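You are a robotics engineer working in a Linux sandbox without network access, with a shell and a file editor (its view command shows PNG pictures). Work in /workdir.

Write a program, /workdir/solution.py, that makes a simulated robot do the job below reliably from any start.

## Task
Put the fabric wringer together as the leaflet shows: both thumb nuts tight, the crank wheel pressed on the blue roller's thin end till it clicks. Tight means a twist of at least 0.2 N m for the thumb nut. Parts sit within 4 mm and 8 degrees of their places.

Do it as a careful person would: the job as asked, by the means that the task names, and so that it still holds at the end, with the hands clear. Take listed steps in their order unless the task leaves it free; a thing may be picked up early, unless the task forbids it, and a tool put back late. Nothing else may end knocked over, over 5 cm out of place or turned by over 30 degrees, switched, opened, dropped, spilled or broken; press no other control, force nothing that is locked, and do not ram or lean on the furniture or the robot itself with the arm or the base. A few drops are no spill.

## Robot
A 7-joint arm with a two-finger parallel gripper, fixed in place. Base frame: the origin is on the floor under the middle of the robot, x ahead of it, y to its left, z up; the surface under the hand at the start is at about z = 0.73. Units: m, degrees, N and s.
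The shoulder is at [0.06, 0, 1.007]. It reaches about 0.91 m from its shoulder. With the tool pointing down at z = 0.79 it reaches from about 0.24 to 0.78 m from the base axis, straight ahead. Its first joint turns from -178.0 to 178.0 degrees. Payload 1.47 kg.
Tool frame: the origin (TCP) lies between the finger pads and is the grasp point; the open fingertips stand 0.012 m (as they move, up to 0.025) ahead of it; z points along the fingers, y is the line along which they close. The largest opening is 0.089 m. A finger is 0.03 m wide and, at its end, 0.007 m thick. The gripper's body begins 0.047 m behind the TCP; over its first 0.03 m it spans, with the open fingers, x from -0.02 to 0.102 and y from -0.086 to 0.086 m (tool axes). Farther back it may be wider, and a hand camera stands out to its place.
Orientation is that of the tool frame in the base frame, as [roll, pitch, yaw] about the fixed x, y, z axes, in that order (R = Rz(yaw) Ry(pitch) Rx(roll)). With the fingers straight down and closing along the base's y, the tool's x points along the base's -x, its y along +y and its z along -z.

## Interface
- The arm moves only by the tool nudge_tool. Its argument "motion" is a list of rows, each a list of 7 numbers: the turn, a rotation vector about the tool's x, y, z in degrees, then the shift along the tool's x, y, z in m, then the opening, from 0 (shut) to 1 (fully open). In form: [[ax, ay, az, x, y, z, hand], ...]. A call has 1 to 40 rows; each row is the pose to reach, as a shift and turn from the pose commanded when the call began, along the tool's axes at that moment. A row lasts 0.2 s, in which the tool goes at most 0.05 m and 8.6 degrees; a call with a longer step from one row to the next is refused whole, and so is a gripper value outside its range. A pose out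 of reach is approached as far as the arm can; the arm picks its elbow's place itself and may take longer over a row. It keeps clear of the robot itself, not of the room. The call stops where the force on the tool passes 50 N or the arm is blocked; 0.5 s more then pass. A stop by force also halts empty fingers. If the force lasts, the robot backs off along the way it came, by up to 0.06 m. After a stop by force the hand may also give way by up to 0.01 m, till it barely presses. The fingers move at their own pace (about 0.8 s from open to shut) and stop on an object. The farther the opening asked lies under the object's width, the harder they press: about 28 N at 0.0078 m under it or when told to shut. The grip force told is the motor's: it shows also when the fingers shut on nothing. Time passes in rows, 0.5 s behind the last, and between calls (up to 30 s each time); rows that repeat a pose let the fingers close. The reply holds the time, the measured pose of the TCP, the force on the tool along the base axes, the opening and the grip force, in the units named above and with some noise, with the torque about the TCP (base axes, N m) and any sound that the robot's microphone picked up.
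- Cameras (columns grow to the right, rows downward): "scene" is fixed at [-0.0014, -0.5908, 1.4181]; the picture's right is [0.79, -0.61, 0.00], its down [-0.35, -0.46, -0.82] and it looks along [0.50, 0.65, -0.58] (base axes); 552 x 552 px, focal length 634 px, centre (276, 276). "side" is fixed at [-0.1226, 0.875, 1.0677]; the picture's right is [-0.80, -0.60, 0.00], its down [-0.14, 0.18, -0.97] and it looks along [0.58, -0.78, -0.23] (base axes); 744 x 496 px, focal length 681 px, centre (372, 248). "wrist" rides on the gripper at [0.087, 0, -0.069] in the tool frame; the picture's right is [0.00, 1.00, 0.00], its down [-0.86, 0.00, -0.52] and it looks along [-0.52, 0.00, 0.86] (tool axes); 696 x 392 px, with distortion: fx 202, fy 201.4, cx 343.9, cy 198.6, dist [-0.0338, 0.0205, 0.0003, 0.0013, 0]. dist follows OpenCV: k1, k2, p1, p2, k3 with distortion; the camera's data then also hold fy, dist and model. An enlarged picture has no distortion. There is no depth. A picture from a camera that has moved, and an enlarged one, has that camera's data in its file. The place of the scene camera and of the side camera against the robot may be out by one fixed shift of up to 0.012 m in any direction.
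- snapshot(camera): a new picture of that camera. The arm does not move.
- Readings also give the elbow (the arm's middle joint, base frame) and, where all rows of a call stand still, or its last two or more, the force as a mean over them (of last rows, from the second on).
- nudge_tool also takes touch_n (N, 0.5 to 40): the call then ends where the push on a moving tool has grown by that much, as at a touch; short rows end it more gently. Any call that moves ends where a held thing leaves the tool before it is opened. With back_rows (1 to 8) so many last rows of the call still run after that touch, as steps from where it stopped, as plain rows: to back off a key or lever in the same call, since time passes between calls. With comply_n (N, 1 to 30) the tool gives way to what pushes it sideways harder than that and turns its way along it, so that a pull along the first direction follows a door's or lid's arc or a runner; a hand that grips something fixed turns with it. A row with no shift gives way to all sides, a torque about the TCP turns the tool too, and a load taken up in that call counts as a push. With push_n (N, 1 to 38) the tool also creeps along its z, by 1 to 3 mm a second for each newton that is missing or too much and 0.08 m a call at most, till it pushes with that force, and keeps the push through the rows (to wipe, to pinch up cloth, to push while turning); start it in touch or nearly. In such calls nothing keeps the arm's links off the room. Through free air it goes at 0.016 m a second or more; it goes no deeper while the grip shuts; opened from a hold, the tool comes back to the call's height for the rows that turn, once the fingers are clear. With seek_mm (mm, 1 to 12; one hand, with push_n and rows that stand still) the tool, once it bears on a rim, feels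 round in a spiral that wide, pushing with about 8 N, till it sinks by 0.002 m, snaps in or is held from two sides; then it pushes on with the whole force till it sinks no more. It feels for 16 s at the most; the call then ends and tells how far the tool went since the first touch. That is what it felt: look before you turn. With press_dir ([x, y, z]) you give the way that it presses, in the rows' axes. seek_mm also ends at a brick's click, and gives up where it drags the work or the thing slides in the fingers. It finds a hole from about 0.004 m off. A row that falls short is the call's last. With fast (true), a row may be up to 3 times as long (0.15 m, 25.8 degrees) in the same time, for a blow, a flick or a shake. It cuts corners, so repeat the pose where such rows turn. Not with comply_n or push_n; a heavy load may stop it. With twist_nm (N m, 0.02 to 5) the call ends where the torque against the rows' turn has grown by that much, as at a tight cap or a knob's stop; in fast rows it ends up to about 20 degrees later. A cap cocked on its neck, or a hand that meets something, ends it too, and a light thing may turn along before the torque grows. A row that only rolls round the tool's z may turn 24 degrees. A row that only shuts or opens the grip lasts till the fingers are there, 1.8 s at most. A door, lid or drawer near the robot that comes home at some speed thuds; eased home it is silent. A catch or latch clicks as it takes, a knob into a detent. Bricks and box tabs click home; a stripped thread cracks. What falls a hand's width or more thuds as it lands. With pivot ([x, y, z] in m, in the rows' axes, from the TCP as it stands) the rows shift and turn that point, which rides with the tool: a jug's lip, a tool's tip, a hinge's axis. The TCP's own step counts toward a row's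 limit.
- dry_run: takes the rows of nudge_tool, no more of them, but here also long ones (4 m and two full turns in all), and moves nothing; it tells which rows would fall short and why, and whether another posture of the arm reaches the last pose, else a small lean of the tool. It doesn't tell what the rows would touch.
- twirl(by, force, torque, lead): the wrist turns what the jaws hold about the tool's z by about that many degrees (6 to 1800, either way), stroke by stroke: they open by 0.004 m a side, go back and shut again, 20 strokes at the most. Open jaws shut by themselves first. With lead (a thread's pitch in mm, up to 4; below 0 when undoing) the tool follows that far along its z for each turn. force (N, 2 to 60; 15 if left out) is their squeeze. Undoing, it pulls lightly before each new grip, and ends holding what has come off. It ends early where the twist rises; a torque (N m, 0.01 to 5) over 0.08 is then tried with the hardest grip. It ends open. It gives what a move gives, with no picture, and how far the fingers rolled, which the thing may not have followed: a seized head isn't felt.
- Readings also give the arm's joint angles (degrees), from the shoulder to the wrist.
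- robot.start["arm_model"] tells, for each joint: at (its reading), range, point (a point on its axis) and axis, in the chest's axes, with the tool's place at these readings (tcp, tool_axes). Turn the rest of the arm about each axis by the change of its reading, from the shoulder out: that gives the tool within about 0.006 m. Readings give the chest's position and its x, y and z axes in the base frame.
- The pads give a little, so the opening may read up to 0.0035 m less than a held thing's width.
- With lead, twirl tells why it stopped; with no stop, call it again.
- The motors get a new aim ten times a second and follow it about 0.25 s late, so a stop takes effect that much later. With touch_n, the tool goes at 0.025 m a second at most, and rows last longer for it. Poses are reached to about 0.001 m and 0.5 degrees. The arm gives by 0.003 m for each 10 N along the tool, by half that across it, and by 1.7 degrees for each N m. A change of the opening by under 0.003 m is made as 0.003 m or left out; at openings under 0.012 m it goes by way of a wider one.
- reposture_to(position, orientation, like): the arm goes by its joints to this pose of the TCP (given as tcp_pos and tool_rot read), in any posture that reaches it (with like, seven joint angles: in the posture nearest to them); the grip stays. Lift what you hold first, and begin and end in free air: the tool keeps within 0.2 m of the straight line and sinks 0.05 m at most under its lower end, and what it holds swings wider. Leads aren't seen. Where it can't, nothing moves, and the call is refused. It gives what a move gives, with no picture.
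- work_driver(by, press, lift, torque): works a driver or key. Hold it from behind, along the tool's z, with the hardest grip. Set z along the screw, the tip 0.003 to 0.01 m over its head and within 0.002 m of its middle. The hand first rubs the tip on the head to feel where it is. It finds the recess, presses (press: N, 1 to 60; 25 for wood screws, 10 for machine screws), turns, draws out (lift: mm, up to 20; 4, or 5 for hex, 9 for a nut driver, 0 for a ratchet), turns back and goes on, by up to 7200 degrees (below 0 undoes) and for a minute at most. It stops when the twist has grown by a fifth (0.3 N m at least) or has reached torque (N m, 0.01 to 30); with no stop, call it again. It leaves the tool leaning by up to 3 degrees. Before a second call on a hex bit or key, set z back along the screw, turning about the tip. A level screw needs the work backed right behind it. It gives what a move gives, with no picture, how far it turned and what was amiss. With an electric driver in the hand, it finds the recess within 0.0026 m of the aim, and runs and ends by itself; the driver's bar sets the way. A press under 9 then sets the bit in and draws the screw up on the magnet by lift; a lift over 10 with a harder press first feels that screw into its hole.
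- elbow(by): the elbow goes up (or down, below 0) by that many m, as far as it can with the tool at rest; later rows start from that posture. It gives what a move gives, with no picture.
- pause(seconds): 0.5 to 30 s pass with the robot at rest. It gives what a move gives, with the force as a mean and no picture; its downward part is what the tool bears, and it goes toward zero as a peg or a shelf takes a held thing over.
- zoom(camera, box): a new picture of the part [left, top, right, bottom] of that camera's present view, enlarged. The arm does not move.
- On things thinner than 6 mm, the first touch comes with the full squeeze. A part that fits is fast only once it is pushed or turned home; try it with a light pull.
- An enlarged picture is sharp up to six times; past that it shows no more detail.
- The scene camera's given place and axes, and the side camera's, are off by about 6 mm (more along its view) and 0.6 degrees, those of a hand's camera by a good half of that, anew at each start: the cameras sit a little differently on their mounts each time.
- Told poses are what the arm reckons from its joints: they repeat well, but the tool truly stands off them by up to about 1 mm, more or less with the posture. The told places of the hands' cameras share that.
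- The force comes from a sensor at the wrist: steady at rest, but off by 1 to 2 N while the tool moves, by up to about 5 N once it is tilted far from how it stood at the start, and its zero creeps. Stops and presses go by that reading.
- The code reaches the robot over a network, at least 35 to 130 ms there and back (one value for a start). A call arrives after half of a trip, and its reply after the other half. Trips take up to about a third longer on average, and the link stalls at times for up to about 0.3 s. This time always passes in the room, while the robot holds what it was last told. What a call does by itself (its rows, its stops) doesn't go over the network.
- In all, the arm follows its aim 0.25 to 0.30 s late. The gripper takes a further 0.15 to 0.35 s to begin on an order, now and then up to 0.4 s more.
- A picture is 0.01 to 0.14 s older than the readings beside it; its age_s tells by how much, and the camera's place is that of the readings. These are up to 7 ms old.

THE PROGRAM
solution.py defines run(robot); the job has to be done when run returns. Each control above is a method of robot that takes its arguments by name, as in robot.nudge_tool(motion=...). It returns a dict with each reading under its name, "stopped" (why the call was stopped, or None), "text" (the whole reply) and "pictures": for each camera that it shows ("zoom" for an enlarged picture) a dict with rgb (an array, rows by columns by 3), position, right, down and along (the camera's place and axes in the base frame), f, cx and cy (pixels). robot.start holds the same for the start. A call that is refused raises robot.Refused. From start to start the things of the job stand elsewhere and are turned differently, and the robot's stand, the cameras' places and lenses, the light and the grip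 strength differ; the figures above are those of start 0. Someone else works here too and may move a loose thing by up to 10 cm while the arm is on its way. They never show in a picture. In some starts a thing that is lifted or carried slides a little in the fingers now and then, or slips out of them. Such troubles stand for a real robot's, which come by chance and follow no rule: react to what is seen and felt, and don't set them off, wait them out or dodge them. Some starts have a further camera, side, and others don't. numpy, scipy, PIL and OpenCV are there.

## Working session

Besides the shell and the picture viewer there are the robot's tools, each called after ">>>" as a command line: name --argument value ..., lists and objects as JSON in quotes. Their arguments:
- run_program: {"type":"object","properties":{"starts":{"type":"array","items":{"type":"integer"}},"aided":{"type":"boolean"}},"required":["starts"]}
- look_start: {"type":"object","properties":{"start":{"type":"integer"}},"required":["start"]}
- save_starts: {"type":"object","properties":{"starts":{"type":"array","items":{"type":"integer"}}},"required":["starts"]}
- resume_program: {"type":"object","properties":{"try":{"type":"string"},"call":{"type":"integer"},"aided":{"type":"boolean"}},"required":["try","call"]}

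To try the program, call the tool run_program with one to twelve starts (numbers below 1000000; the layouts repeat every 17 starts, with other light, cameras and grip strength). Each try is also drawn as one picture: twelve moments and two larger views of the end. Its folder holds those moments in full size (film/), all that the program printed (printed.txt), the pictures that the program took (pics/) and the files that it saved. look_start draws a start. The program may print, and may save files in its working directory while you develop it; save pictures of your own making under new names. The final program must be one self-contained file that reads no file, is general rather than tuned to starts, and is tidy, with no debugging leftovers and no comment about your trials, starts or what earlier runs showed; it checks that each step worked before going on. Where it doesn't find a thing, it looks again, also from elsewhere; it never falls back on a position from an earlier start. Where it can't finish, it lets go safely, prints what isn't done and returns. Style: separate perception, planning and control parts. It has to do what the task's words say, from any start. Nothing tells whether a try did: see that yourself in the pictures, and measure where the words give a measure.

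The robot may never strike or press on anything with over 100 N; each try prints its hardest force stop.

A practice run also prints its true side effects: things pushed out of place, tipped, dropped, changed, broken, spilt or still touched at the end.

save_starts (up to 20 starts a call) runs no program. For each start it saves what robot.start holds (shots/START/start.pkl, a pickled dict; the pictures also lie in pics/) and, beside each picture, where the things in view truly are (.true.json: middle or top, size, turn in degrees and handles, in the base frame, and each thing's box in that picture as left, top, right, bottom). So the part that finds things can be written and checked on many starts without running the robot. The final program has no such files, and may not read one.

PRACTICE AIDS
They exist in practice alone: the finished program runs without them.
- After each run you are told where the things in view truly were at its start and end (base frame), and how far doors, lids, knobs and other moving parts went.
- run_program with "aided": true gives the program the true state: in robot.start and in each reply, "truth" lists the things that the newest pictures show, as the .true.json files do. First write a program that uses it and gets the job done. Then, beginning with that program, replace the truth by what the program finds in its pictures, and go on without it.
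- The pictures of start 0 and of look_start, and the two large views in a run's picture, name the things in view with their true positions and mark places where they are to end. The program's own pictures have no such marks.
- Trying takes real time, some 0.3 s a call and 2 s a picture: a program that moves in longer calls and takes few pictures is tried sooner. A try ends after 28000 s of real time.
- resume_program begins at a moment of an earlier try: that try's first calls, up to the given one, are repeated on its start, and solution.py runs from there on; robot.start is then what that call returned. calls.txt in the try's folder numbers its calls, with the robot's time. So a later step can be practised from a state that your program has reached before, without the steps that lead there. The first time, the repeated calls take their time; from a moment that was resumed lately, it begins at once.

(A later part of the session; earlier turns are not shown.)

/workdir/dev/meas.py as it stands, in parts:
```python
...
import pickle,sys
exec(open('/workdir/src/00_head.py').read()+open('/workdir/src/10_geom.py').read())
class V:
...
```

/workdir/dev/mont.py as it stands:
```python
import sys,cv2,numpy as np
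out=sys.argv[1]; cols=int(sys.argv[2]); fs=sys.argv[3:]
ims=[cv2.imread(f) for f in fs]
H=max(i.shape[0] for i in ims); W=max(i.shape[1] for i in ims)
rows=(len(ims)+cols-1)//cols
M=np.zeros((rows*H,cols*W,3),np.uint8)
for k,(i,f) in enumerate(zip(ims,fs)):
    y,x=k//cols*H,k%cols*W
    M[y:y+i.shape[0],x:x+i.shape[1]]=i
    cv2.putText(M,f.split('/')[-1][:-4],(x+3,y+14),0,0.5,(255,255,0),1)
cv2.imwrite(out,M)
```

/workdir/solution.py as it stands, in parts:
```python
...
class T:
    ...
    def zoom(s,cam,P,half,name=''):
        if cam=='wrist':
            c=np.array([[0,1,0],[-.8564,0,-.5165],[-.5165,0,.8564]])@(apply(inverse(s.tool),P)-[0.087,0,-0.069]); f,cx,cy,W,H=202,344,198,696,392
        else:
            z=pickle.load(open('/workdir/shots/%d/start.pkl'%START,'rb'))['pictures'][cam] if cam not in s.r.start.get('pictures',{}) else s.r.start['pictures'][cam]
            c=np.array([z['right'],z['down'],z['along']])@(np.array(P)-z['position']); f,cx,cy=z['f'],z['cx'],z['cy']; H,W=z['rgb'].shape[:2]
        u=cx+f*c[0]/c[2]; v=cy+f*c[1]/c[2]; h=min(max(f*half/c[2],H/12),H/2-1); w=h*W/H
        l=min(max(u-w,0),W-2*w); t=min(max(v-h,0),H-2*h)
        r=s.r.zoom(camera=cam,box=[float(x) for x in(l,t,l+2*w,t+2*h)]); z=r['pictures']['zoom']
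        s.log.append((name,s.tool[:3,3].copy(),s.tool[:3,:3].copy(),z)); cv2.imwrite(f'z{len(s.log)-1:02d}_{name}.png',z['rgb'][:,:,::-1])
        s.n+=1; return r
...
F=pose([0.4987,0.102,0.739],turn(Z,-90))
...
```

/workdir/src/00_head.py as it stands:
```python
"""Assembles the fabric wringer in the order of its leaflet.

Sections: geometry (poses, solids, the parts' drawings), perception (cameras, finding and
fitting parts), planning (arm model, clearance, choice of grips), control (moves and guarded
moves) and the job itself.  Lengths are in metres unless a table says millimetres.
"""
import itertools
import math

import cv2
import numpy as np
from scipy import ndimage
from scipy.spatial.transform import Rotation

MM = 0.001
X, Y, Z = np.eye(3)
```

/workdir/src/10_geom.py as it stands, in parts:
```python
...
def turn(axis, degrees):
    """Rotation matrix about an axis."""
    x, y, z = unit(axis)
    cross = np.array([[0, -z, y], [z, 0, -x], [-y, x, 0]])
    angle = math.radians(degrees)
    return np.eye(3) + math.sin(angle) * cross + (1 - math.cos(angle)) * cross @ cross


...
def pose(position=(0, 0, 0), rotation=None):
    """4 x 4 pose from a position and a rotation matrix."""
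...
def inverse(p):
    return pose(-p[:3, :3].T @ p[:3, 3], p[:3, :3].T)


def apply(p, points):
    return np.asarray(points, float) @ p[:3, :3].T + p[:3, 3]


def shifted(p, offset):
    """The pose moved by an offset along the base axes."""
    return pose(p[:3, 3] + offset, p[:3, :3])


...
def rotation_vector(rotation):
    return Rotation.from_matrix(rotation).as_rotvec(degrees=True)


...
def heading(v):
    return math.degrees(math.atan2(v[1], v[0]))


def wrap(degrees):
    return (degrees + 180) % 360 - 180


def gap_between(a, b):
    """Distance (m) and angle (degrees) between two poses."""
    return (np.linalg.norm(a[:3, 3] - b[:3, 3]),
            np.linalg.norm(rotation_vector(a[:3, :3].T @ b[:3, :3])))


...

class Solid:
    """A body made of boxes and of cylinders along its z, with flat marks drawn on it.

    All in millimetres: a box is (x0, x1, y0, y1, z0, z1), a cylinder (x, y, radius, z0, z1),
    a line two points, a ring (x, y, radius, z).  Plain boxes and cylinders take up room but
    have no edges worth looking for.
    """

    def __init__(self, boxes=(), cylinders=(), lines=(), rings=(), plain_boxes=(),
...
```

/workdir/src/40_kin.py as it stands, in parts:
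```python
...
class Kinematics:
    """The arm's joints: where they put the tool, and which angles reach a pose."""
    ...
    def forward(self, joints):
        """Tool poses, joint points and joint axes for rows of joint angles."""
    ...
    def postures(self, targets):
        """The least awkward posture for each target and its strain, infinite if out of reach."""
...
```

```bash
cd /workdir; r=$(ls -d runs/* | tail -1); grep -av '^\(elbow\|chest\|joint\|grip_w\|gripper_f\|wrist_t\|ft_f\|time_s\|\.\.\.\)' $r/printed.txt | cut -c1-300; python3 dev/mont.py dev/m.png 3 $r/z*.png; tail -1 $r/calls.txt
```

```text
go [-2.1, -95.2, 281.2] F [-0.2, 0.0, 0.1] T [0.01, -0.01, 0.01] w 0.0168 0   # 2
plan [[-20.   5.  -0. 111.   7. 108.   9.]] [0.0092333]
rep [176.5, -142.3, 245.6] F [-0.3, 0.1, -0.4] T [0.01, 0.02, -0.02] w 0.0168 0   # 3
go [161.9, -166.7, 67.1] F [0.0, 0.1, -0.4] T [0.0, 0.04, -0.01] w 0.0748 0   # 4
go [144.1, -197.1, 31.9] F [-0.1, 0.2, -0.3] T [-0.02, 0.02, 0.0] w 0.0748 0   # 5
grip [144.0, -197.3, 31.9] F [-0.2, 0.2, -0.2] T [-0.02, 0.02, 0.01] w 0.0556 28   # 6
go [143.8, -197.6, 231.8] F [-0.1, 0.3, -1.5] T [0.01, 0.09, 0.01] w 0.0556 28   # 7
pause [143.9, -197.4, 232.2] F [-0.2, 0.2, -1.0] T [0.0, 0.02, -0.02] w 0.0556 28   # 8
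plan [[ -34.   13.    3.  110.   37.   85. -134.]] [0.66634137]
rep [196.9, 0.3, 206.9] F [-0.1, 0.1, -1.2] T [0.05, 0.0, -0.01] w 0.0556 28   # 9
go [182.0, 0.5, 59.8] F [0.4, -0.2, -0.6] T [0.02, 0.04, 0.03] w 0.0556 28   # 10
pause [181.7, 0.5, 59.3] F [0.0, 0.2, -1.0] T [0.04, 0.02, -0.01] w 0.0556 28   # 11
   TRUE wringer frame [0.499, 0.102, 0.819] -90.0 0 [0.739, 0.899]
   TRUE blue drive roller [0.499, 0.092, 0.791] 180.0 90 [0.77, 0.811]
   TRUE crank wheel [0.499, -0.076, 0.792] 0.0 90 [0.753, 0.831]
go [152.0, 0.2, 58.2] F [0.0, 1.9, -3.3] T [0.03, 0.01, -0.08] w 0.0556 28 row 12: TOUCH heard: snap # 14
pause [152.9, 0.3, 58.5] F [-0.1, 2.1, -3.7] T [0.04, 0.01, -0.02] w 0.0556 28   # 15
   TRUE wringer frame [0.499, 0.102, 0.819] -90.0 0 [0.739, 0.899]
   TRUE blue drive roller [0.499, 0.093, 0.791] 180.0 90 [0.77, 0.812]
   TRUE crank wheel [0.499, -0.047, 0.791] 0.0 90 [0.752, 0.83]
go [149.2, -4.0, 62.5] F [-0.7, -7.2, -2.1] T [-0.13, 0.0, -0.09] w 0.0556 28  the tool went since the first touch: [-0.0043, 0.0025, 0.003] # 17
pause [149.1, -4.0, 62.6] F [-0.3, -6.6, -3.6] T [-0.1, 0.0, -0.05] w 0.0556 28   # 18
   TRUE wringer frame [0.497, 0.103, 0.819] -91.0 0 [0.739, 0.899]
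   TRUE blue drive roller [0.497, 0.096, 0.794] -177.0 90 [0.773, 0.815]
   TRUE crank wheel [0.495, -0.043, 0.795] -1.0 90 [0.756, 0.834]
go [148.7, -3.9, 63.0] F [-0.9, -12.3, -3.0] T [-0.05, -0.01, 0.06] w 0.0556 28   # 20
   TRUE wringer frame [0.497, 0.103, 0.819] -91.0 0 [0.739, 0.899]
   TRUE blue drive roller [0.497, 0.097, 0.794] -178.0 90 [0.774, 0.815]
   TRUE crank wheel [0.495, -0.043, 0.795] -1.0 90 [0.756, 0.834]
go [147.8, -3.5, 63.6] F [-1.3, -16.8, -3.1] T [-0.17, 0.0, 0.21] w 0.0556 28   # 22
   TRUE wringer frame [0.497, 0.103, 0.819] -91.0 0 [0.739, 0.899]
   TRUE blue drive roller [0.497, 0.098, 0.795] -178.0 90 [0.774, 0.816]
   TRUE crank wheel [0.496, -0.042, 0.796] -1.0 90 [0.757, 0.835]
go [147.4, -3.3, 63.5] F [-1.5, -20.7, -3.9] T [-0.17, -0.01, 0.22] w 0.0556 28   # 24
   TRUE wringer frame [0.497, 0.103, 0.819] -91.0 0 [0.739, 0.899]
   TRUE blue drive roller [0.497, 0.098, 0.795] -179.0 90 [0.775, 0.816]
   TRUE crank wheel [0.496, -0.042, 0.796] -1.0 90 [0.757, 0.835]
go [137.8, -3.0, 63.4] F [-1.2, -21.1, -4.0] T [-0.15, -0.01, -0.06] w 0.0556 28   # 26
   TRUE wringer frame [0.497, 0.112, 0.819] -91.0 0 [0.739, 0.899]
   TRUE blue drive roller [0.498, 0.107, 0.795] -179.0 90 [0.775, 0.816]
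   TRUE crank wheel [0.496, -0.032, 0.796] -1.0 90 [0.757, 0.835]
grip [137.9, -3.1, 62.8] F [-0.2, -0.2, -1.2] T [0.04, 0.0, -0.01] w 0.07 0   # 28
go [166.5, -4.6, 103.3] F [-0.7, -0.1, -0.6] T [0.05, -0.06, -0.09] w 0.07 0   # 29
   TRUE wringer frame [0.497, 0.112, 0.819] -91.0 0 [0.739, 0.899]
   TRUE blue drive roller [0.497, 0.107, 0.793] 170.0 91 [0.77, 0.815]
   TRUE guide rod [0.451, 0.113, 0.809] -1.0 90 [0.797, 0.821]
   TRUE guide rod [0.543, 0.111, 0.809] 179.0 90 [0.799, 0.819]
   TRUE crank wheel [0.496, -0.032, 0.79] 1.0 91 [0.751, 0.83]
128 216.6 s zoom
```

View /workdir/dev/m.png

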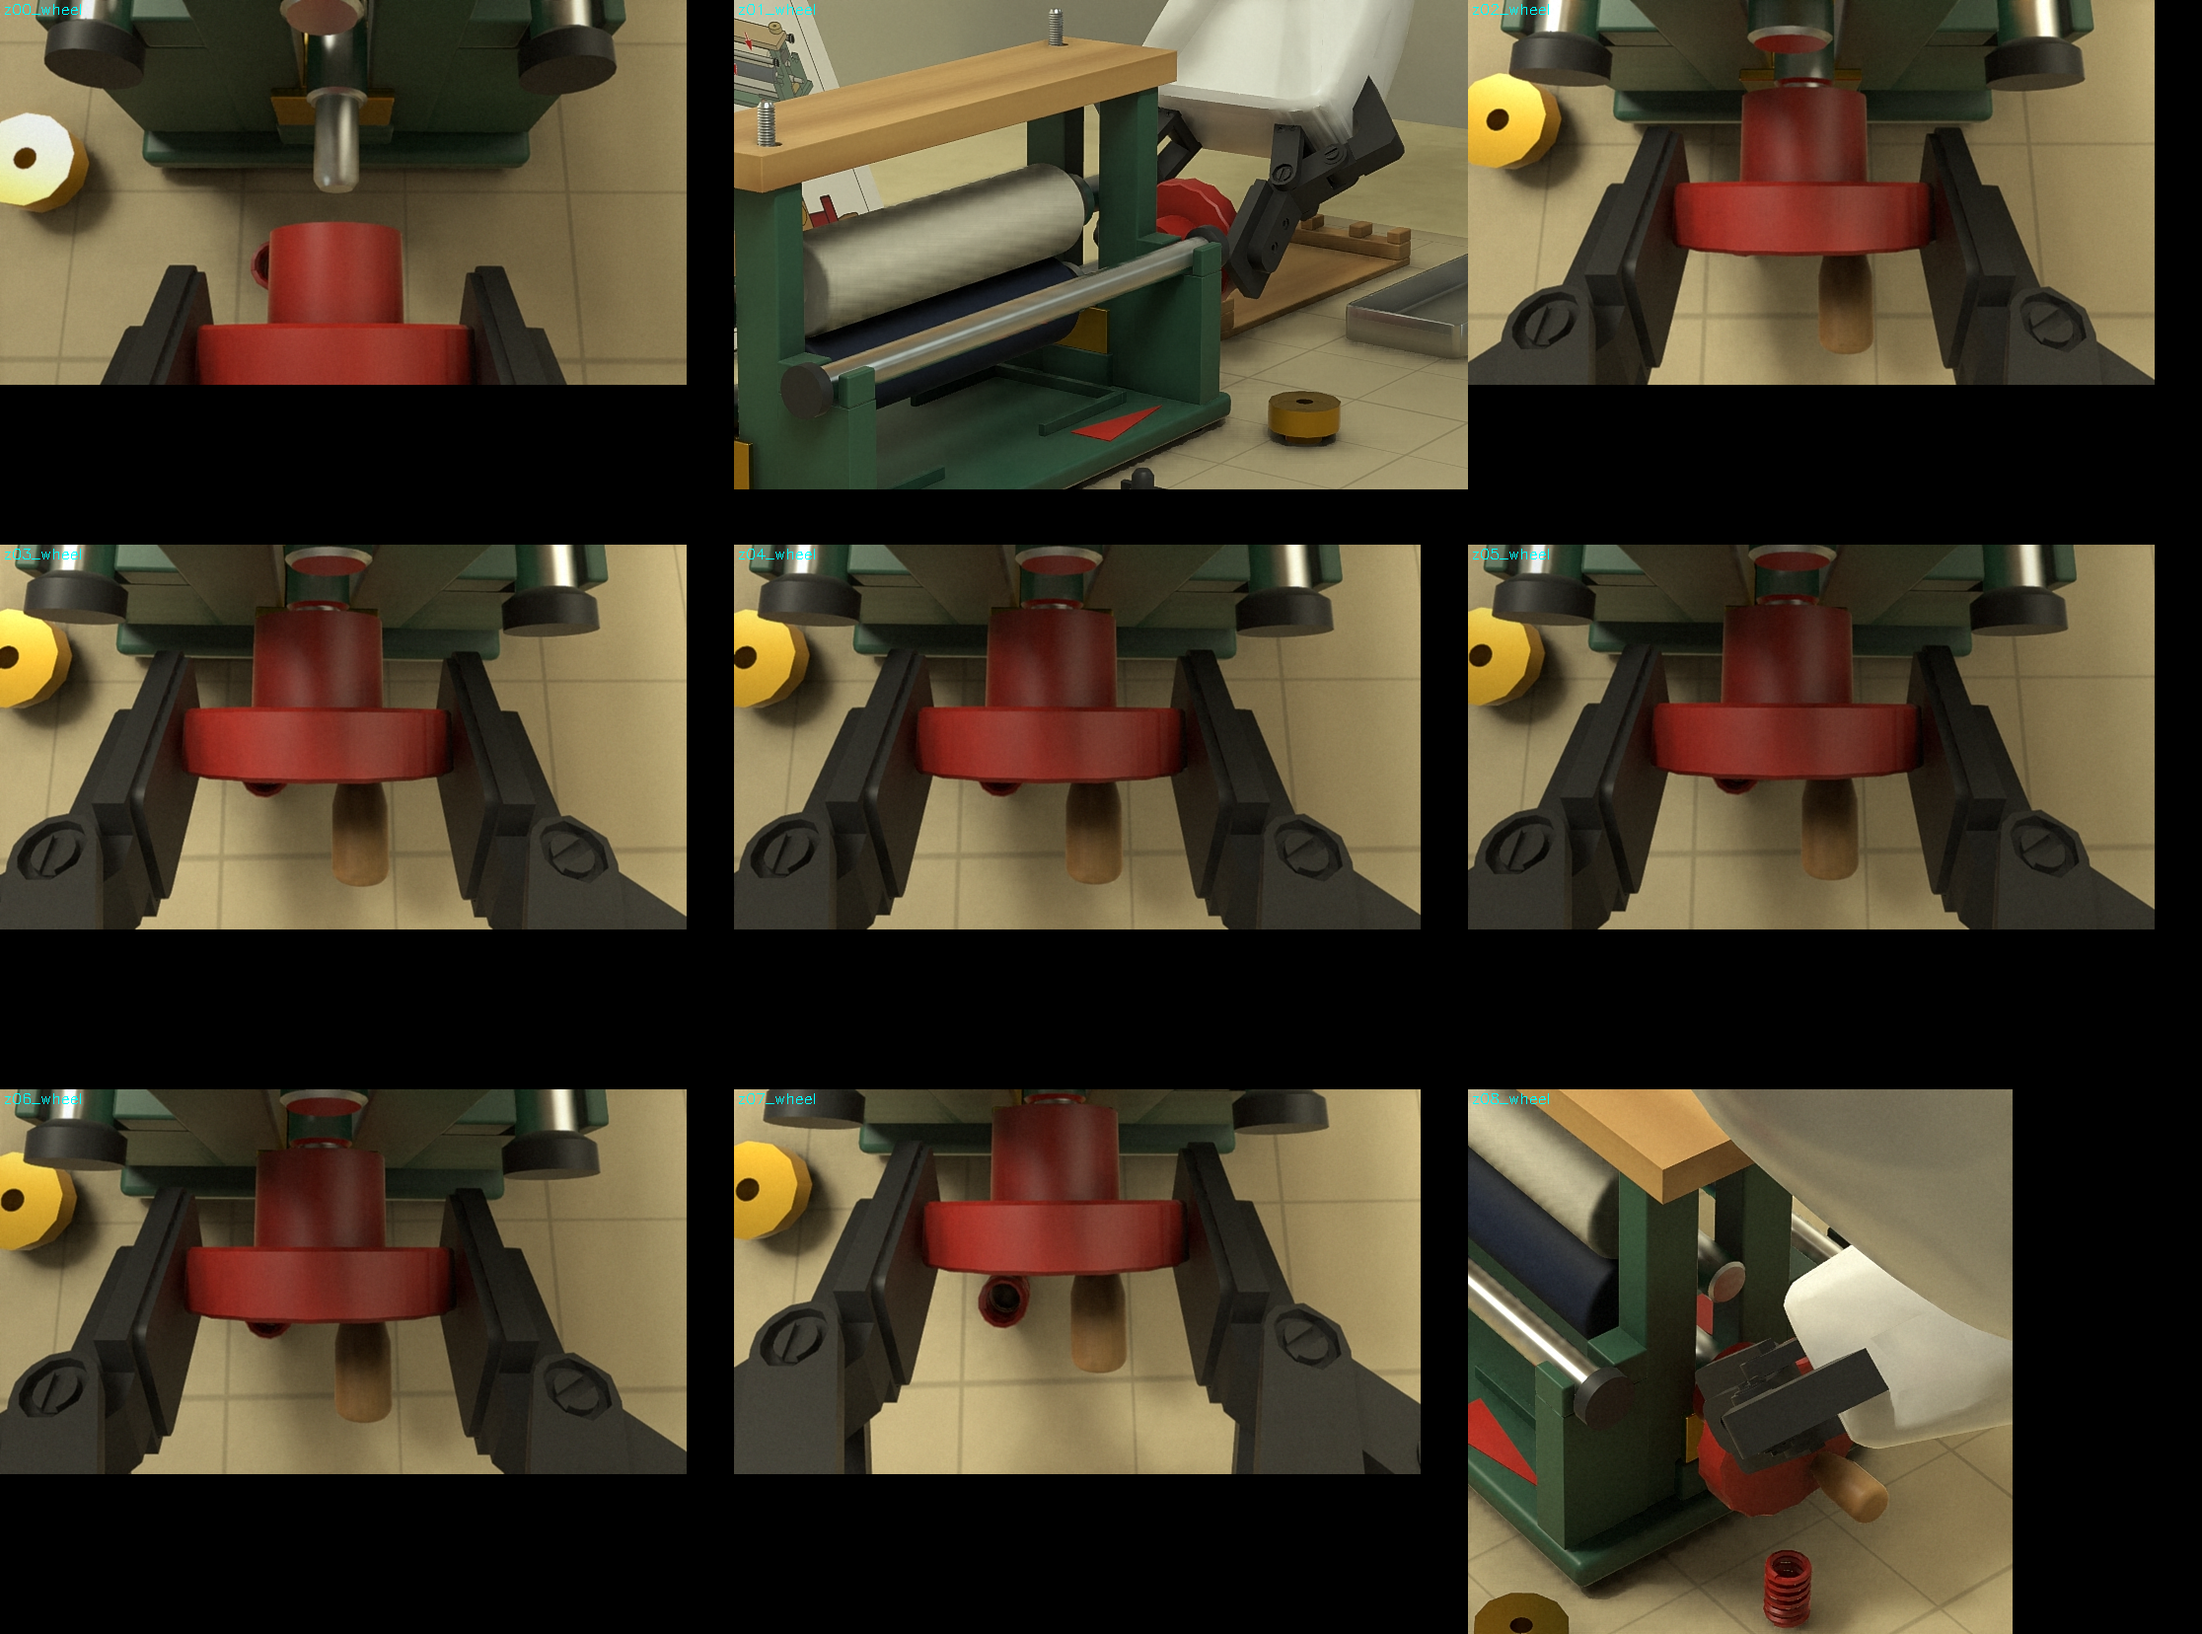

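```bash
cd /workdir; df -h . | tail -1; du -sh runs; cat runs/011_start0/pics/*zoom.json | head -c 700; echo; ls runs/011_start0/pics | head
cat > src/50_arm.py <<'EOF'


# ======================================================================================
# Control
# ======================================================================================

class Setback(Exception):
    """A step went wrong in a way that a fresh look and another try may mend."""


class Arm:
    """Moves the tool by poses in the base frame and keeps the latest readings."""

    def __init__(self, robot):
        self.robot = robot
        self._read(robot.start)
        self.aim = self.tool
        self.opening = self.width

    def _read(self, reply):
        rotation = Rotation.from_euler("xyz", reply["tool_rot"], degrees=True).as_matrix()
        self.tool = pose(reply["tcp_pos"], rotation)
        self.joints = np.array(reply["joint angles"])
        self.force = np.array(reply.get("mean force") or reply["ft_force"])
        self.torque = np.array(reply["wrist_torque"])
        self.width = reply["grip_width"]
        self.text = reply["text"]

    def _rows(self, poses):
        hand = min(1.0, self.opening / FULL_OPENING)
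        steps = [inverse(self.aim) @ p for p in poses]
        return [[*rotation_vector(s[:3, :3]).tolist(), *s[:3, 3].tolist(), hand] for s in steps]

    def _track(self, expected):
        """Keeps the commanded pose in step with the measured one, past the arm's small scatter."""
        shift = self.tool[:3, 3] - expected[:3, 3]
        lean = rotation_vector(self.tool[:3, :3] @ expected[:3, :3].T)
        slack = 0.8 * MM + 0.3 * MM * np.linalg.norm(self.force)
        shift -= np.clip(shift, -slack, slack)
        lean -= np.clip(lean, -0.5, 0.5)
        self.aim = pose(expected[:3, 3] + shift, turn(lean, np.linalg.norm(lean)) @ expected[:3, :3])

    def follow(self, waypoints, stride=0.04, swing=8.0, hold=0, **options):
        """Goes through the poses.  Returns None, or why it stopped: touch, lost or blocked."""
        poses = between([self.aim, *waypoints], stride, swing)[1:]
        poses += poses[-1:] * hold
        while poses:
            count = 1
            while count < min(40, len(poses)) and gap_between(self.aim, poses[count])[1] < 165:
                count += 1
            batch, poses = poses[:count], poses[count:]
            reply = self.robot.nudge_tool(motion=self._rows(batch), **options)
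            self._read(reply)
            why = reply["stopped"] or ""
            if "as much as was asked" in why:
                self._track(self._nearest_on([self.aim, *batch]))
                return "touch"
            if why or "out of reach" in self.text:
                self.aim = self.tool
                return "lost" if "left the tool" in why else "blocked"
            self._track(batch[-1])
        return None

    def _nearest_on(self, poses):
        fine = between(poses, 0.2 * MM, 0.3)
        places = np.array([p[:3, 3] + 0.03 * p[:3, 0] for p in fine])
        here = self.tool[:3, 3] + 0.03 * self.tool[:3, 0]
        return fine[np.linalg.norm(places - here, axis=1).argmin()]

    def move(self, *waypoints, **options):
        """A move through free air, which nothing ought to stop."""
        why = self.follow(waypoints, **options)
        if why:
            raise Setback({"lost": "the part left the fingers", "touch": "the hand met something",
                           "blocked": "the arm stopped short"}[why])

    def feel(self, target, newtons, stride=0.005):
        """A slow move that ends at a touch.  Returns whether it touched."""
        why = self.follow([target], stride=stride, touch_n=newtons)
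        if why == "lost":
            raise Setback("the part left the fingers")
        return why is not None

    def set_opening(self, opening):
        self.opening = max(0.0, opening)
        self.follow([self.aim])

    def reaches(self, waypoints):
        """Whether the arm, from its present posture, gets through the poses."""
        stride, swing = 0.05, 12.0
        while len(poses := between([self.aim, *waypoints], stride, swing)[1:]) > 40:
            stride, swing, waypoints = stride * 1.3, swing * 1.3, waypoints[::-2][::-1]
        return "every row is in reach" in self.robot.dry_run(motion=self._rows(poses))["text"]

    def reposture(self, target, joints):
        angles = Rotation.from_matrix(target[:3, :3]).as_euler("xyz", degrees=True)
        try:
            reply = self.robot.reposture_to(position=target[:3, 3].tolist(),
                                            orientation=angles.tolist(), like=joints.tolist())
        except self.robot.Refused as refusal:
            raise Setback(f"the arm can't change its posture: {refusal}") from None
        self._read(reply)
        self._track(target)
        if reply["stopped"]:
            self.aim = self.tool
            raise Setback(reply["stopped"])
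EOF
python3 - <<'EOF'
s=open('/workdir/src/10_geom.py').read()
s=s.replace('''class Solid:''','''def between(waypoints, stride, swing):
    """Poses along straight pieces through the waypoints, at most a stride and a swing apart."""
    poses = [waypoints[0]]
    for a, b in zip(waypoints, waypoints[1:]):
        distance, angle = gap_between(a, b)
        count = max(1, math.ceil(max(distance / stride, angle / swing) - 1e-6))
        axis = rotation_vector(a[:3, :3].T @ b[:3, :3])
        poses += [pose(a[:3, 3] + (b[:3, 3] - a[:3, 3]) * s, a[:3, :3] @ turn(axis, angle * s))
                  for s in np.arange(1, count + 1) / count]
    return poses


def downward(yaw):
    """Tool rotation with the fingers straight down and the hand camera toward that heading."""
    return turn(Z, yaw) @ turn(X, 180)


class Solid:''')
open('/workdir/src/10_geom.py','w').write(s)
EOF
cat > dev/c1.py <<'EOF'
FULL_OPENING=0.0888
import json,time
def run(robot):
    t0=time.time()
    arm=Arm(robot); K=Kinematics(robot.start); log=[]
    L=robot.start['truth']; L=L if isinstance(L,list) else L['things']
    def get(n): return [t for t in L if n in t['name']]
    def zoom(name,P=None,half=None,box=None):
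        if box is None:
            c=np.array([[0,1,0],[-.8564,0,-.5165],[-.5165,0,.8564]])@(apply(inverse(arm.tool),P)-[0.087,0,-0.069]); u=344+202*c[0]/c[2]; v=198+202*c[1]/c[2]
            h=min(max(202*half/c[2],33),195); w=h*696/392; l=min(max(u-w,0),696-2*w); t=min(max(v-h,0),392-2*h); box=[l,t,l+2*w,t+2*h]
        r=robot.zoom(camera='wrist',box=[float(b) for b in box]); z=r['pictures']['zoom']
        tr=r['truth'] if isinstance(r['truth'],list) else r['truth']['things']
        log.append(dict(name=name,tool=arm.tool.tolist(),w=arm.width,joints=arm.joints.tolist(),truth=tr,**{k:np.array(v).tolist() for k,v in z.items() if k!='rgb'}))
    def go(p,R,rep=False):
        T=pose(p,R); q,s=K.postures([T])
        if not np.isfinite(s[0]): print('unreachable',p); return False
        if rep: arm.reposture(T,q[0]); arm.move(T,hold=1); return True
        qs=np.linspace(arm.joints,q[0],6)[1:]; fk=K.forward(qs)[0]; a=arm.aim[:3,3]
        hi=max(a[2],p[2],0.96 if np.linalg.norm(a[:2]-p[:2])>0.02 else 0)
        path=[pose([*a[:2],hi],arm.aim[:3,:3])]+[pose([*(a+(p-a)*(i+1)/5)[:2],hi],f[:3,:3] if i<4 else R) for i,f in enumerate(fk)]+[T]
        if not arm.reaches(path):
            print('dry',robot.dry_run(motion=arm._rows(path))['text']); arm.move(shifted(arm.aim,[0,0,max(0,1.03-arm.aim[2,3])])); H=pose([*p[:2],max(p[2],1.03)],R); arm.reposture(H,K.postures([H])[0][0]); path=[T]
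        arm.move(*path,hold=2)
        if np.abs(arm.joints-q[0]).max()>20: print('posture',arm.joints.round(),q[0].round())
        return True
    bar=get('top bar')[0]; yaw=bar['yaw']+90; M=pose([*bar['centre'][:2],0.739],turn(Z,yaw))@pose([0,-0.407,0])
    f=get('frame')[0]; F=pose([*f['centre'][:2],0.739],turn(Z,f['yaw'])); az=heading(F[:3,3]-K.shoulder)
    def cam(p,y): R=downward(y); return np.array(p)-R@[0.087,0,-0.069],R
    go(*cam(F[:3,3]+[0,0,0.46],az),rep=True); zoom('wide',box=[0,0,696,392]); zoom('fingers',box=[214,180,474,326])
    for y in (-0.2,0.1,0.38):
        go(*cam(apply(M,[0.11,y,0.42]),yaw)); zoom('survey',apply(M,[0.045,y,0]),0.2)
    fy=f['yaw']+90 if abs(wrap(f['yaw']+90-az))<=90 else f['yaw']-90
    for d in (0,75,-75):
        go(*cam(F[:3,3]+[0,0,0.33]+turn(Z,fy+d)@[0.05,0,0],fy+d)); zoom('frame',F[:3,3]+[0,0,0.07],0.075 if d==0 else 0.125)
    small=sorted([t for t in L if max(t['size'])<0.1],key=lambda t:apply(inverse(M),t['centre'])[1])
    for t in small:
        P=np.array(t['centre']); y=heading(P-K.shoulder)+np.random.uniform(-60,60)
        if go(*cam(P+[0,0,0.28]+turn(Z,y)@[0.07,0,0],y)): zoom(t['name'],P+[*np.random.uniform(-.005,.005,2),0],0.045)
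    for t in sorted([t for t in L if max(t['size'])>0.1 and 'frame' not in t['name']],key=lambda t:-apply(inverse(M),t['centre'])[1]):
        P=np.array(t['centre'])
        if go(*cam(P+[0,0,0.28]+turn(Z,yaw)@[0.03,0,0],yaw)): zoom(t['name'],P,0.085)
    for tilt in (30,40,50):
        T=F@pose([0,-0.0454,0.071],turn(X,tilt)@downward(180))@pose([0,0,-0.018]); q,s=K.postures([T]); H=shifted(T,[0,0,0.15])
        try: arm.move(shifted(arm.aim,[0,0,max(0,1.0-arm.aim[2,3])])); arm.reposture(H,K.postures([H])[0][0])
        except Setback as e: print(e); continue
        print(tilt,q.round(),s,(K.forward(q)[1][0,[4,6]]-K.shoulder).round(3),robot.dry_run(motion=arm._rows(between([arm.aim,T],0.02,10)[1:]))['text'])
    json.dump(dict(log=log,truth=L,M=M.tolist()),open('log.json','w')); print('real',time.time()-t0); print('.'*2500)
EOF
cat src/00_head.py src/10_geom.py src/40_kin.py src/50_arm.py dev/c1.py > solution.py
```

```text
/dev/vda        252G  1.9G   80G   3% /
239M	runs
{"position": [0.4996, -0.0674, 0.9084], "right": [1.0, 0.0001, -0.0037], "down": [-0.0009, -0.9715, -0.2371], "along": [-0.0036, 0.2371, -0.9715], "f": 580.0, "cx": 350.9, "cy": 196.2, "age_s": 0.124}{"position": [-0.1226, 0.875, 1.0677], "right": [-0.8003, -0.5996, 0.0], "down": [-0.135, 0.1801, -0.9743], "along": [0.5843, -0.7797, -0.2251], "f": 2818.7, "cx": 247.5, "cy": 195.3, "age_s": 0.108}{"position": [0.4994, -0.0387, 0.9076], "right": [1.0, -0.0039, -0.0015], "down": [-0.0041, -0.9716, -0.2364], "along": [-0.0006, 0.2364, -0.9716], "f": 542.4, "cx": 350.5, "cy": 60.6, "age_s": 0.103}{"position": [0.4897, -0.0348, 0.9116], "right": [0.9989, -0.0076, 0.0473], "down": [0.0037, -0.9717,
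136_zoom.json
136_zoom.png
137_zoom.json
137_zoom.png
140_zoom.json
140_zoom.png
144_zoom.json
144_zoom.png
146_zoom.json
146_zoom.png
```

>>> run_program --starts '[7,14]' --aided true

```text
start 7: the program ran to its end; ended at 83 s after 76 calls; force stops 0; side effects: none; picture: runs/012_start7/film.png
truly, at the start (base frame, m): wringer frame middle [0.403, -0.302, 0.819], turned -136.0 degrees; drip pan middle [0.124, -0.489, 0.747], turned -136.0 degrees; blue drive roller middle [0.608, -0.09, 0.764], turned 134.0 degrees; white roller middle [0.665, -0.135, 0.764], turned 134.0 degrees; top bar middle [0.545, -0.011, 0.745], turned -136.0 degrees; brass bearing middle [0.172, -0.23, 0.748], turned 180.0 degrees; pressure block middle [0.317, -0.249, 0.752], turned -104.0 degrees; red spring middle [0.351, -0.012, 0.737], turned -136.0 degrees; guide rod middle [0.205, -0.529, 0.757], turned -46.0 degrees; brass bearing middle [0.275, -0.295, 0.748], turned 144.0 degrees; pressure block middle [0.227, -0.181, 0.752], turned 41.0 degrees; red spring middle [0.385, -0.172, 0.749], turned 128.0 degrees; guide rod middle [0.238, -0.564, 0.757], turned -46.0 degrees; thumb nut middle [0.23, -0.356, 0.746], turned 83.0 degrees; thumb nut middle [0.26, -0.134, 0.746], turned -102.0 degrees; crank wheel middle [0.026, -0.445, 0.767], turned -136.0 degrees
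truly, at the end (base frame, m): wringer frame middle [0.403, -0.302, 0.819], turned -136.0 degrees; drip pan middle [0.124, -0.489, 0.747], turned -136.0 degrees; blue drive roller middle [0.608, -0.09, 0.764], turned 134.0 degrees; white roller middle [0.665, -0.135, 0.764], turned 134.0 degrees; top bar middle [0.545, -0.011, 0.745], turned -136.0 degrees; brass bearing middle [0.172, -0.23, 0.748], turned 180.0 degrees; pressure block middle [0.317, -0.249, 0.752], turned -104.0 degrees; red spring middle [0.351, -0.012, 0.737], turned -136.0 degrees; guide rod middle [0.205, -0.529, 0.757], turned -46.0 degrees; brass bearing middle [0.275, -0.295, 0.748], turned 144.0 degrees; pressure block middle [0.227, -0.181, 0.752], turned 41.0 degrees; red spring middle [0.385, -0.172, 0.749], turned 128.0 degrees; guide rod middle [0.238, -0.564, 0.757], turned -46.0 degrees; thumb nut middle [0.23, -0.356, 0.746], turned 83.0 degrees; thumb nut middle [0.26, -0.134, 0.746], turned -102.0 degrees; crank wheel middle [0.026, -0.445, 0.767], turned -136.0 degrees
...........................................................................................................................................................................................................................................................................................................................................................................................................................................................................................................................................................................................................................................................................................................................................................................................................................................................................................................................................................................................................................................................................................................................................................................................................................................................................................................................................................................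........................................................................................................................................................................................................................................................................................................................................................................................................................................................................................................................................................................................................................................................................................................................................................................................................................................................................................................................................................................................................................................................................................................................................................................................................................

start 14: the program ran to its end; ended at 85 s after 76 calls; force stops 0; side effects: none; picture: runs/012_start14/film.png
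truly, at the start (base frame, m): wringer frame middle [0.474, 0.442, 0.819], turned -44.0 degrees; drip pan middle [0.668, 0.168, 0.747], turned -44.0 degrees; blue drive roller middle [0.256, 0.641, 0.764], turned -134.0 degrees; white roller middle [0.299, 0.699, 0.764], turned -134.0 degrees; top bar middle [0.179, 0.576, 0.745], turned -44.0 degrees; brass bearing middle [0.239, 0.435, 0.748], turned -81.0 degrees; pressure block middle [0.35, 0.287, 0.752], turned 154.0 degrees; red spring middle [0.547, 0.302, 0.749], turned 76.0 degrees; guide rod middle [0.706, 0.25, 0.757], turned 46.0 degrees; brass bearing middle [0.459, 0.318, 0.748], turned -99.0 degrees; pressure block middle [0.316, 0.44, 0.752], turned -125.0 degrees; red spring middle [0.317, 0.324, 0.749], turned 6.0 degrees; guide rod middle [0.74, 0.284, 0.757], turned 46.0 degrees; thumb nut middle [0.364, 0.216, 0.743], turned 132.0 degrees; thumb nut middle [0.429, 0.178, 0.746], turned 55.0 degrees; crank wheel middle [0.627, 0.069, 0.767], turned -44.0 degrees
truly, at the end (base frame, m): wringer frame middle [0.474, 0.442, 0.819], turned -44.0 degrees; drip pan middle [0.668, 0.168, 0.747], turned -44.0 degrees; blue drive roller middle [0.256, 0.641, 0.764], turned -134.0 degrees; white roller middle [0.299, 0.699, 0.764], turned -134.0 degrees; top bar middle [0.179, 0.576, 0.745], turned -44.0 degrees; brass bearing middle [0.239, 0.435, 0.748], turned -81.0 degrees; pressure block middle [0.35, 0.287, 0.752], turned 154.0 degrees; red spring middle [0.547, 0.302, 0.749], turned 76.0 degrees; guide rod middle [0.706, 0.25, 0.757], turned 46.0 degrees; brass bearing middle [0.459, 0.318, 0.748], turned -99.0 degrees; pressure block middle [0.316, 0.44, 0.752], turned -125.0 degrees;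 red spring middle [0.317, 0.324, 0.749], turned 6.0 degrees; guide rod middle [0.74, 0.284, 0.757], turned 46.0 degrees; thumb nut middle [0.364, 0.216, 0.743], turned 132.0 degrees; thumb nut middle [0.429, 0.178, 0.746], turned 55.0 degrees; crank wheel middle [0.627, 0.069, 0.767], turned -44.0 degrees
............................................................................................................................................................................................................................................................................................................................................................................................................................................................................................................................................................................................................................................................................................................................................................................................................................................................................................................................................................................................................................................................................................................................................................................................................................................................................................................................................................................................................................................................................................................................................................................................................................................................................................................................................................................................................................................................................................................................................................................................................................................................................................................................................................................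.......................................................................................................................................................................................................................................................................................................................................................................................................................
```

```bash
cd /workdir; for r in $(ls -d runs/* | tail -2); do cut -c1-400 $r/printed.txt; ls $r/pics | wc -l; done
```

```text
posture [ 25.  17. -21.  95.   6.  70.   6.] [ 7. 16. -0. 95.  0. 69. 10.]
30 [[ 40.  18.   3. 134. -27.  -2. -66.]] [1.42456433] [[ 0.271  0.249 -0.003]
 [ 0.324  0.349 -0.052]] every row is in reach
40 [[ 53.  20.  -7. 141.  -4. -22. -84.]] [1.76969799] [[ 0.23   0.24  -0.043]
 [ 0.308  0.332 -0.069]] every row is in reach
50 [[ 53.  26.  -5. 144.  -1. -41. -87.]] [1.80105424] [[ 0.211  0.225 -0.085]
 [ 0.293  0.317 -0.089]] every row is in reach
real 67.71344804763794
................................................................................................................................................................................................................................................................................................................................................................................................................
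52
posture [-53.  -5. -27. 102.  -2.  83. -34.] [-82.  -5.  -0. 102.  -0.  83. -36.]
posture [-28.   1.  22.  95.  -0.  83.  41.] [-5.  1. -0. 95. -0. 83. 41.]
posture [-58. -10. -35. 124.  -6.  64.  -8.] [-95.  -8.  -0. 124.  -0.  64. -13.]
posture [-41. -18. -24. 135.  -8.  61. -34.] [-65. -16.  -1. 135.  -0.  61. -41.]
posture [-85. -51.  16. 157.  13.  74. -32.] [-64. -49.  -1. 157.  -1.  72. -18.]
posture [-80. -24.  22. 140.  10.  63. -46.] [-54. -23.  -1. 140.  -1.  62. -36.]
posture [-81. -58.  26. 157.  23.  79. -19.] [-47. -52.   0. 158.   0.  74.   5.]
posture [-83. -30.  34. 141.  18.  66. -30.] [-44. -25.  -0. 142.  -0.  63. -14.]
posture [-77. -64.  34. 157.  31.  84.   6.] [-34. -52.   2. 159.   2.  73.  38.]
posture [-66. -25.  32. 139.  15.  64. -73.] [-28. -21.  -2. 139.  -1.  62. -59.]
posture [-50.   6. -29. 110.   3.  64. -34.] [-78.   6.   0. 110.  -0.  64. -32.]
posture [-54.  15. -24. 100.   6.  67. -33.] [-76.  14.   1. 100.  -0.  67. -29.]
posture [-58.  -4. -28. 122.  -2.  61. -39.] [-87.  -3.  -0. 122.  -0.  61. -41.]
30 [[ -37.   -2.    9.  162.   45.  -12. -118.]] [2.10484443] [[ 0.205 -0.107 -0.001]
 [ 0.253 -0.209 -0.052]] every row is in reach
40 [[-32.   4.  -1. 170.  14. -34. -92.]] [1.77680856] [[ 0.155 -0.103 -0.043]
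 [ 0.237 -0.192 -0.068]] every row is in reach
50 [[-31.  17.  -3. 172.  10. -58. -87.]] [1.76693161] [[ 0.134 -0.091 -0.085]
 [ 0.222 -0.177 -0.089]] every row is in reach
real 69.5242075920105
................................................................................................................................................................................................................................................................................................................................................................................................................
52
```

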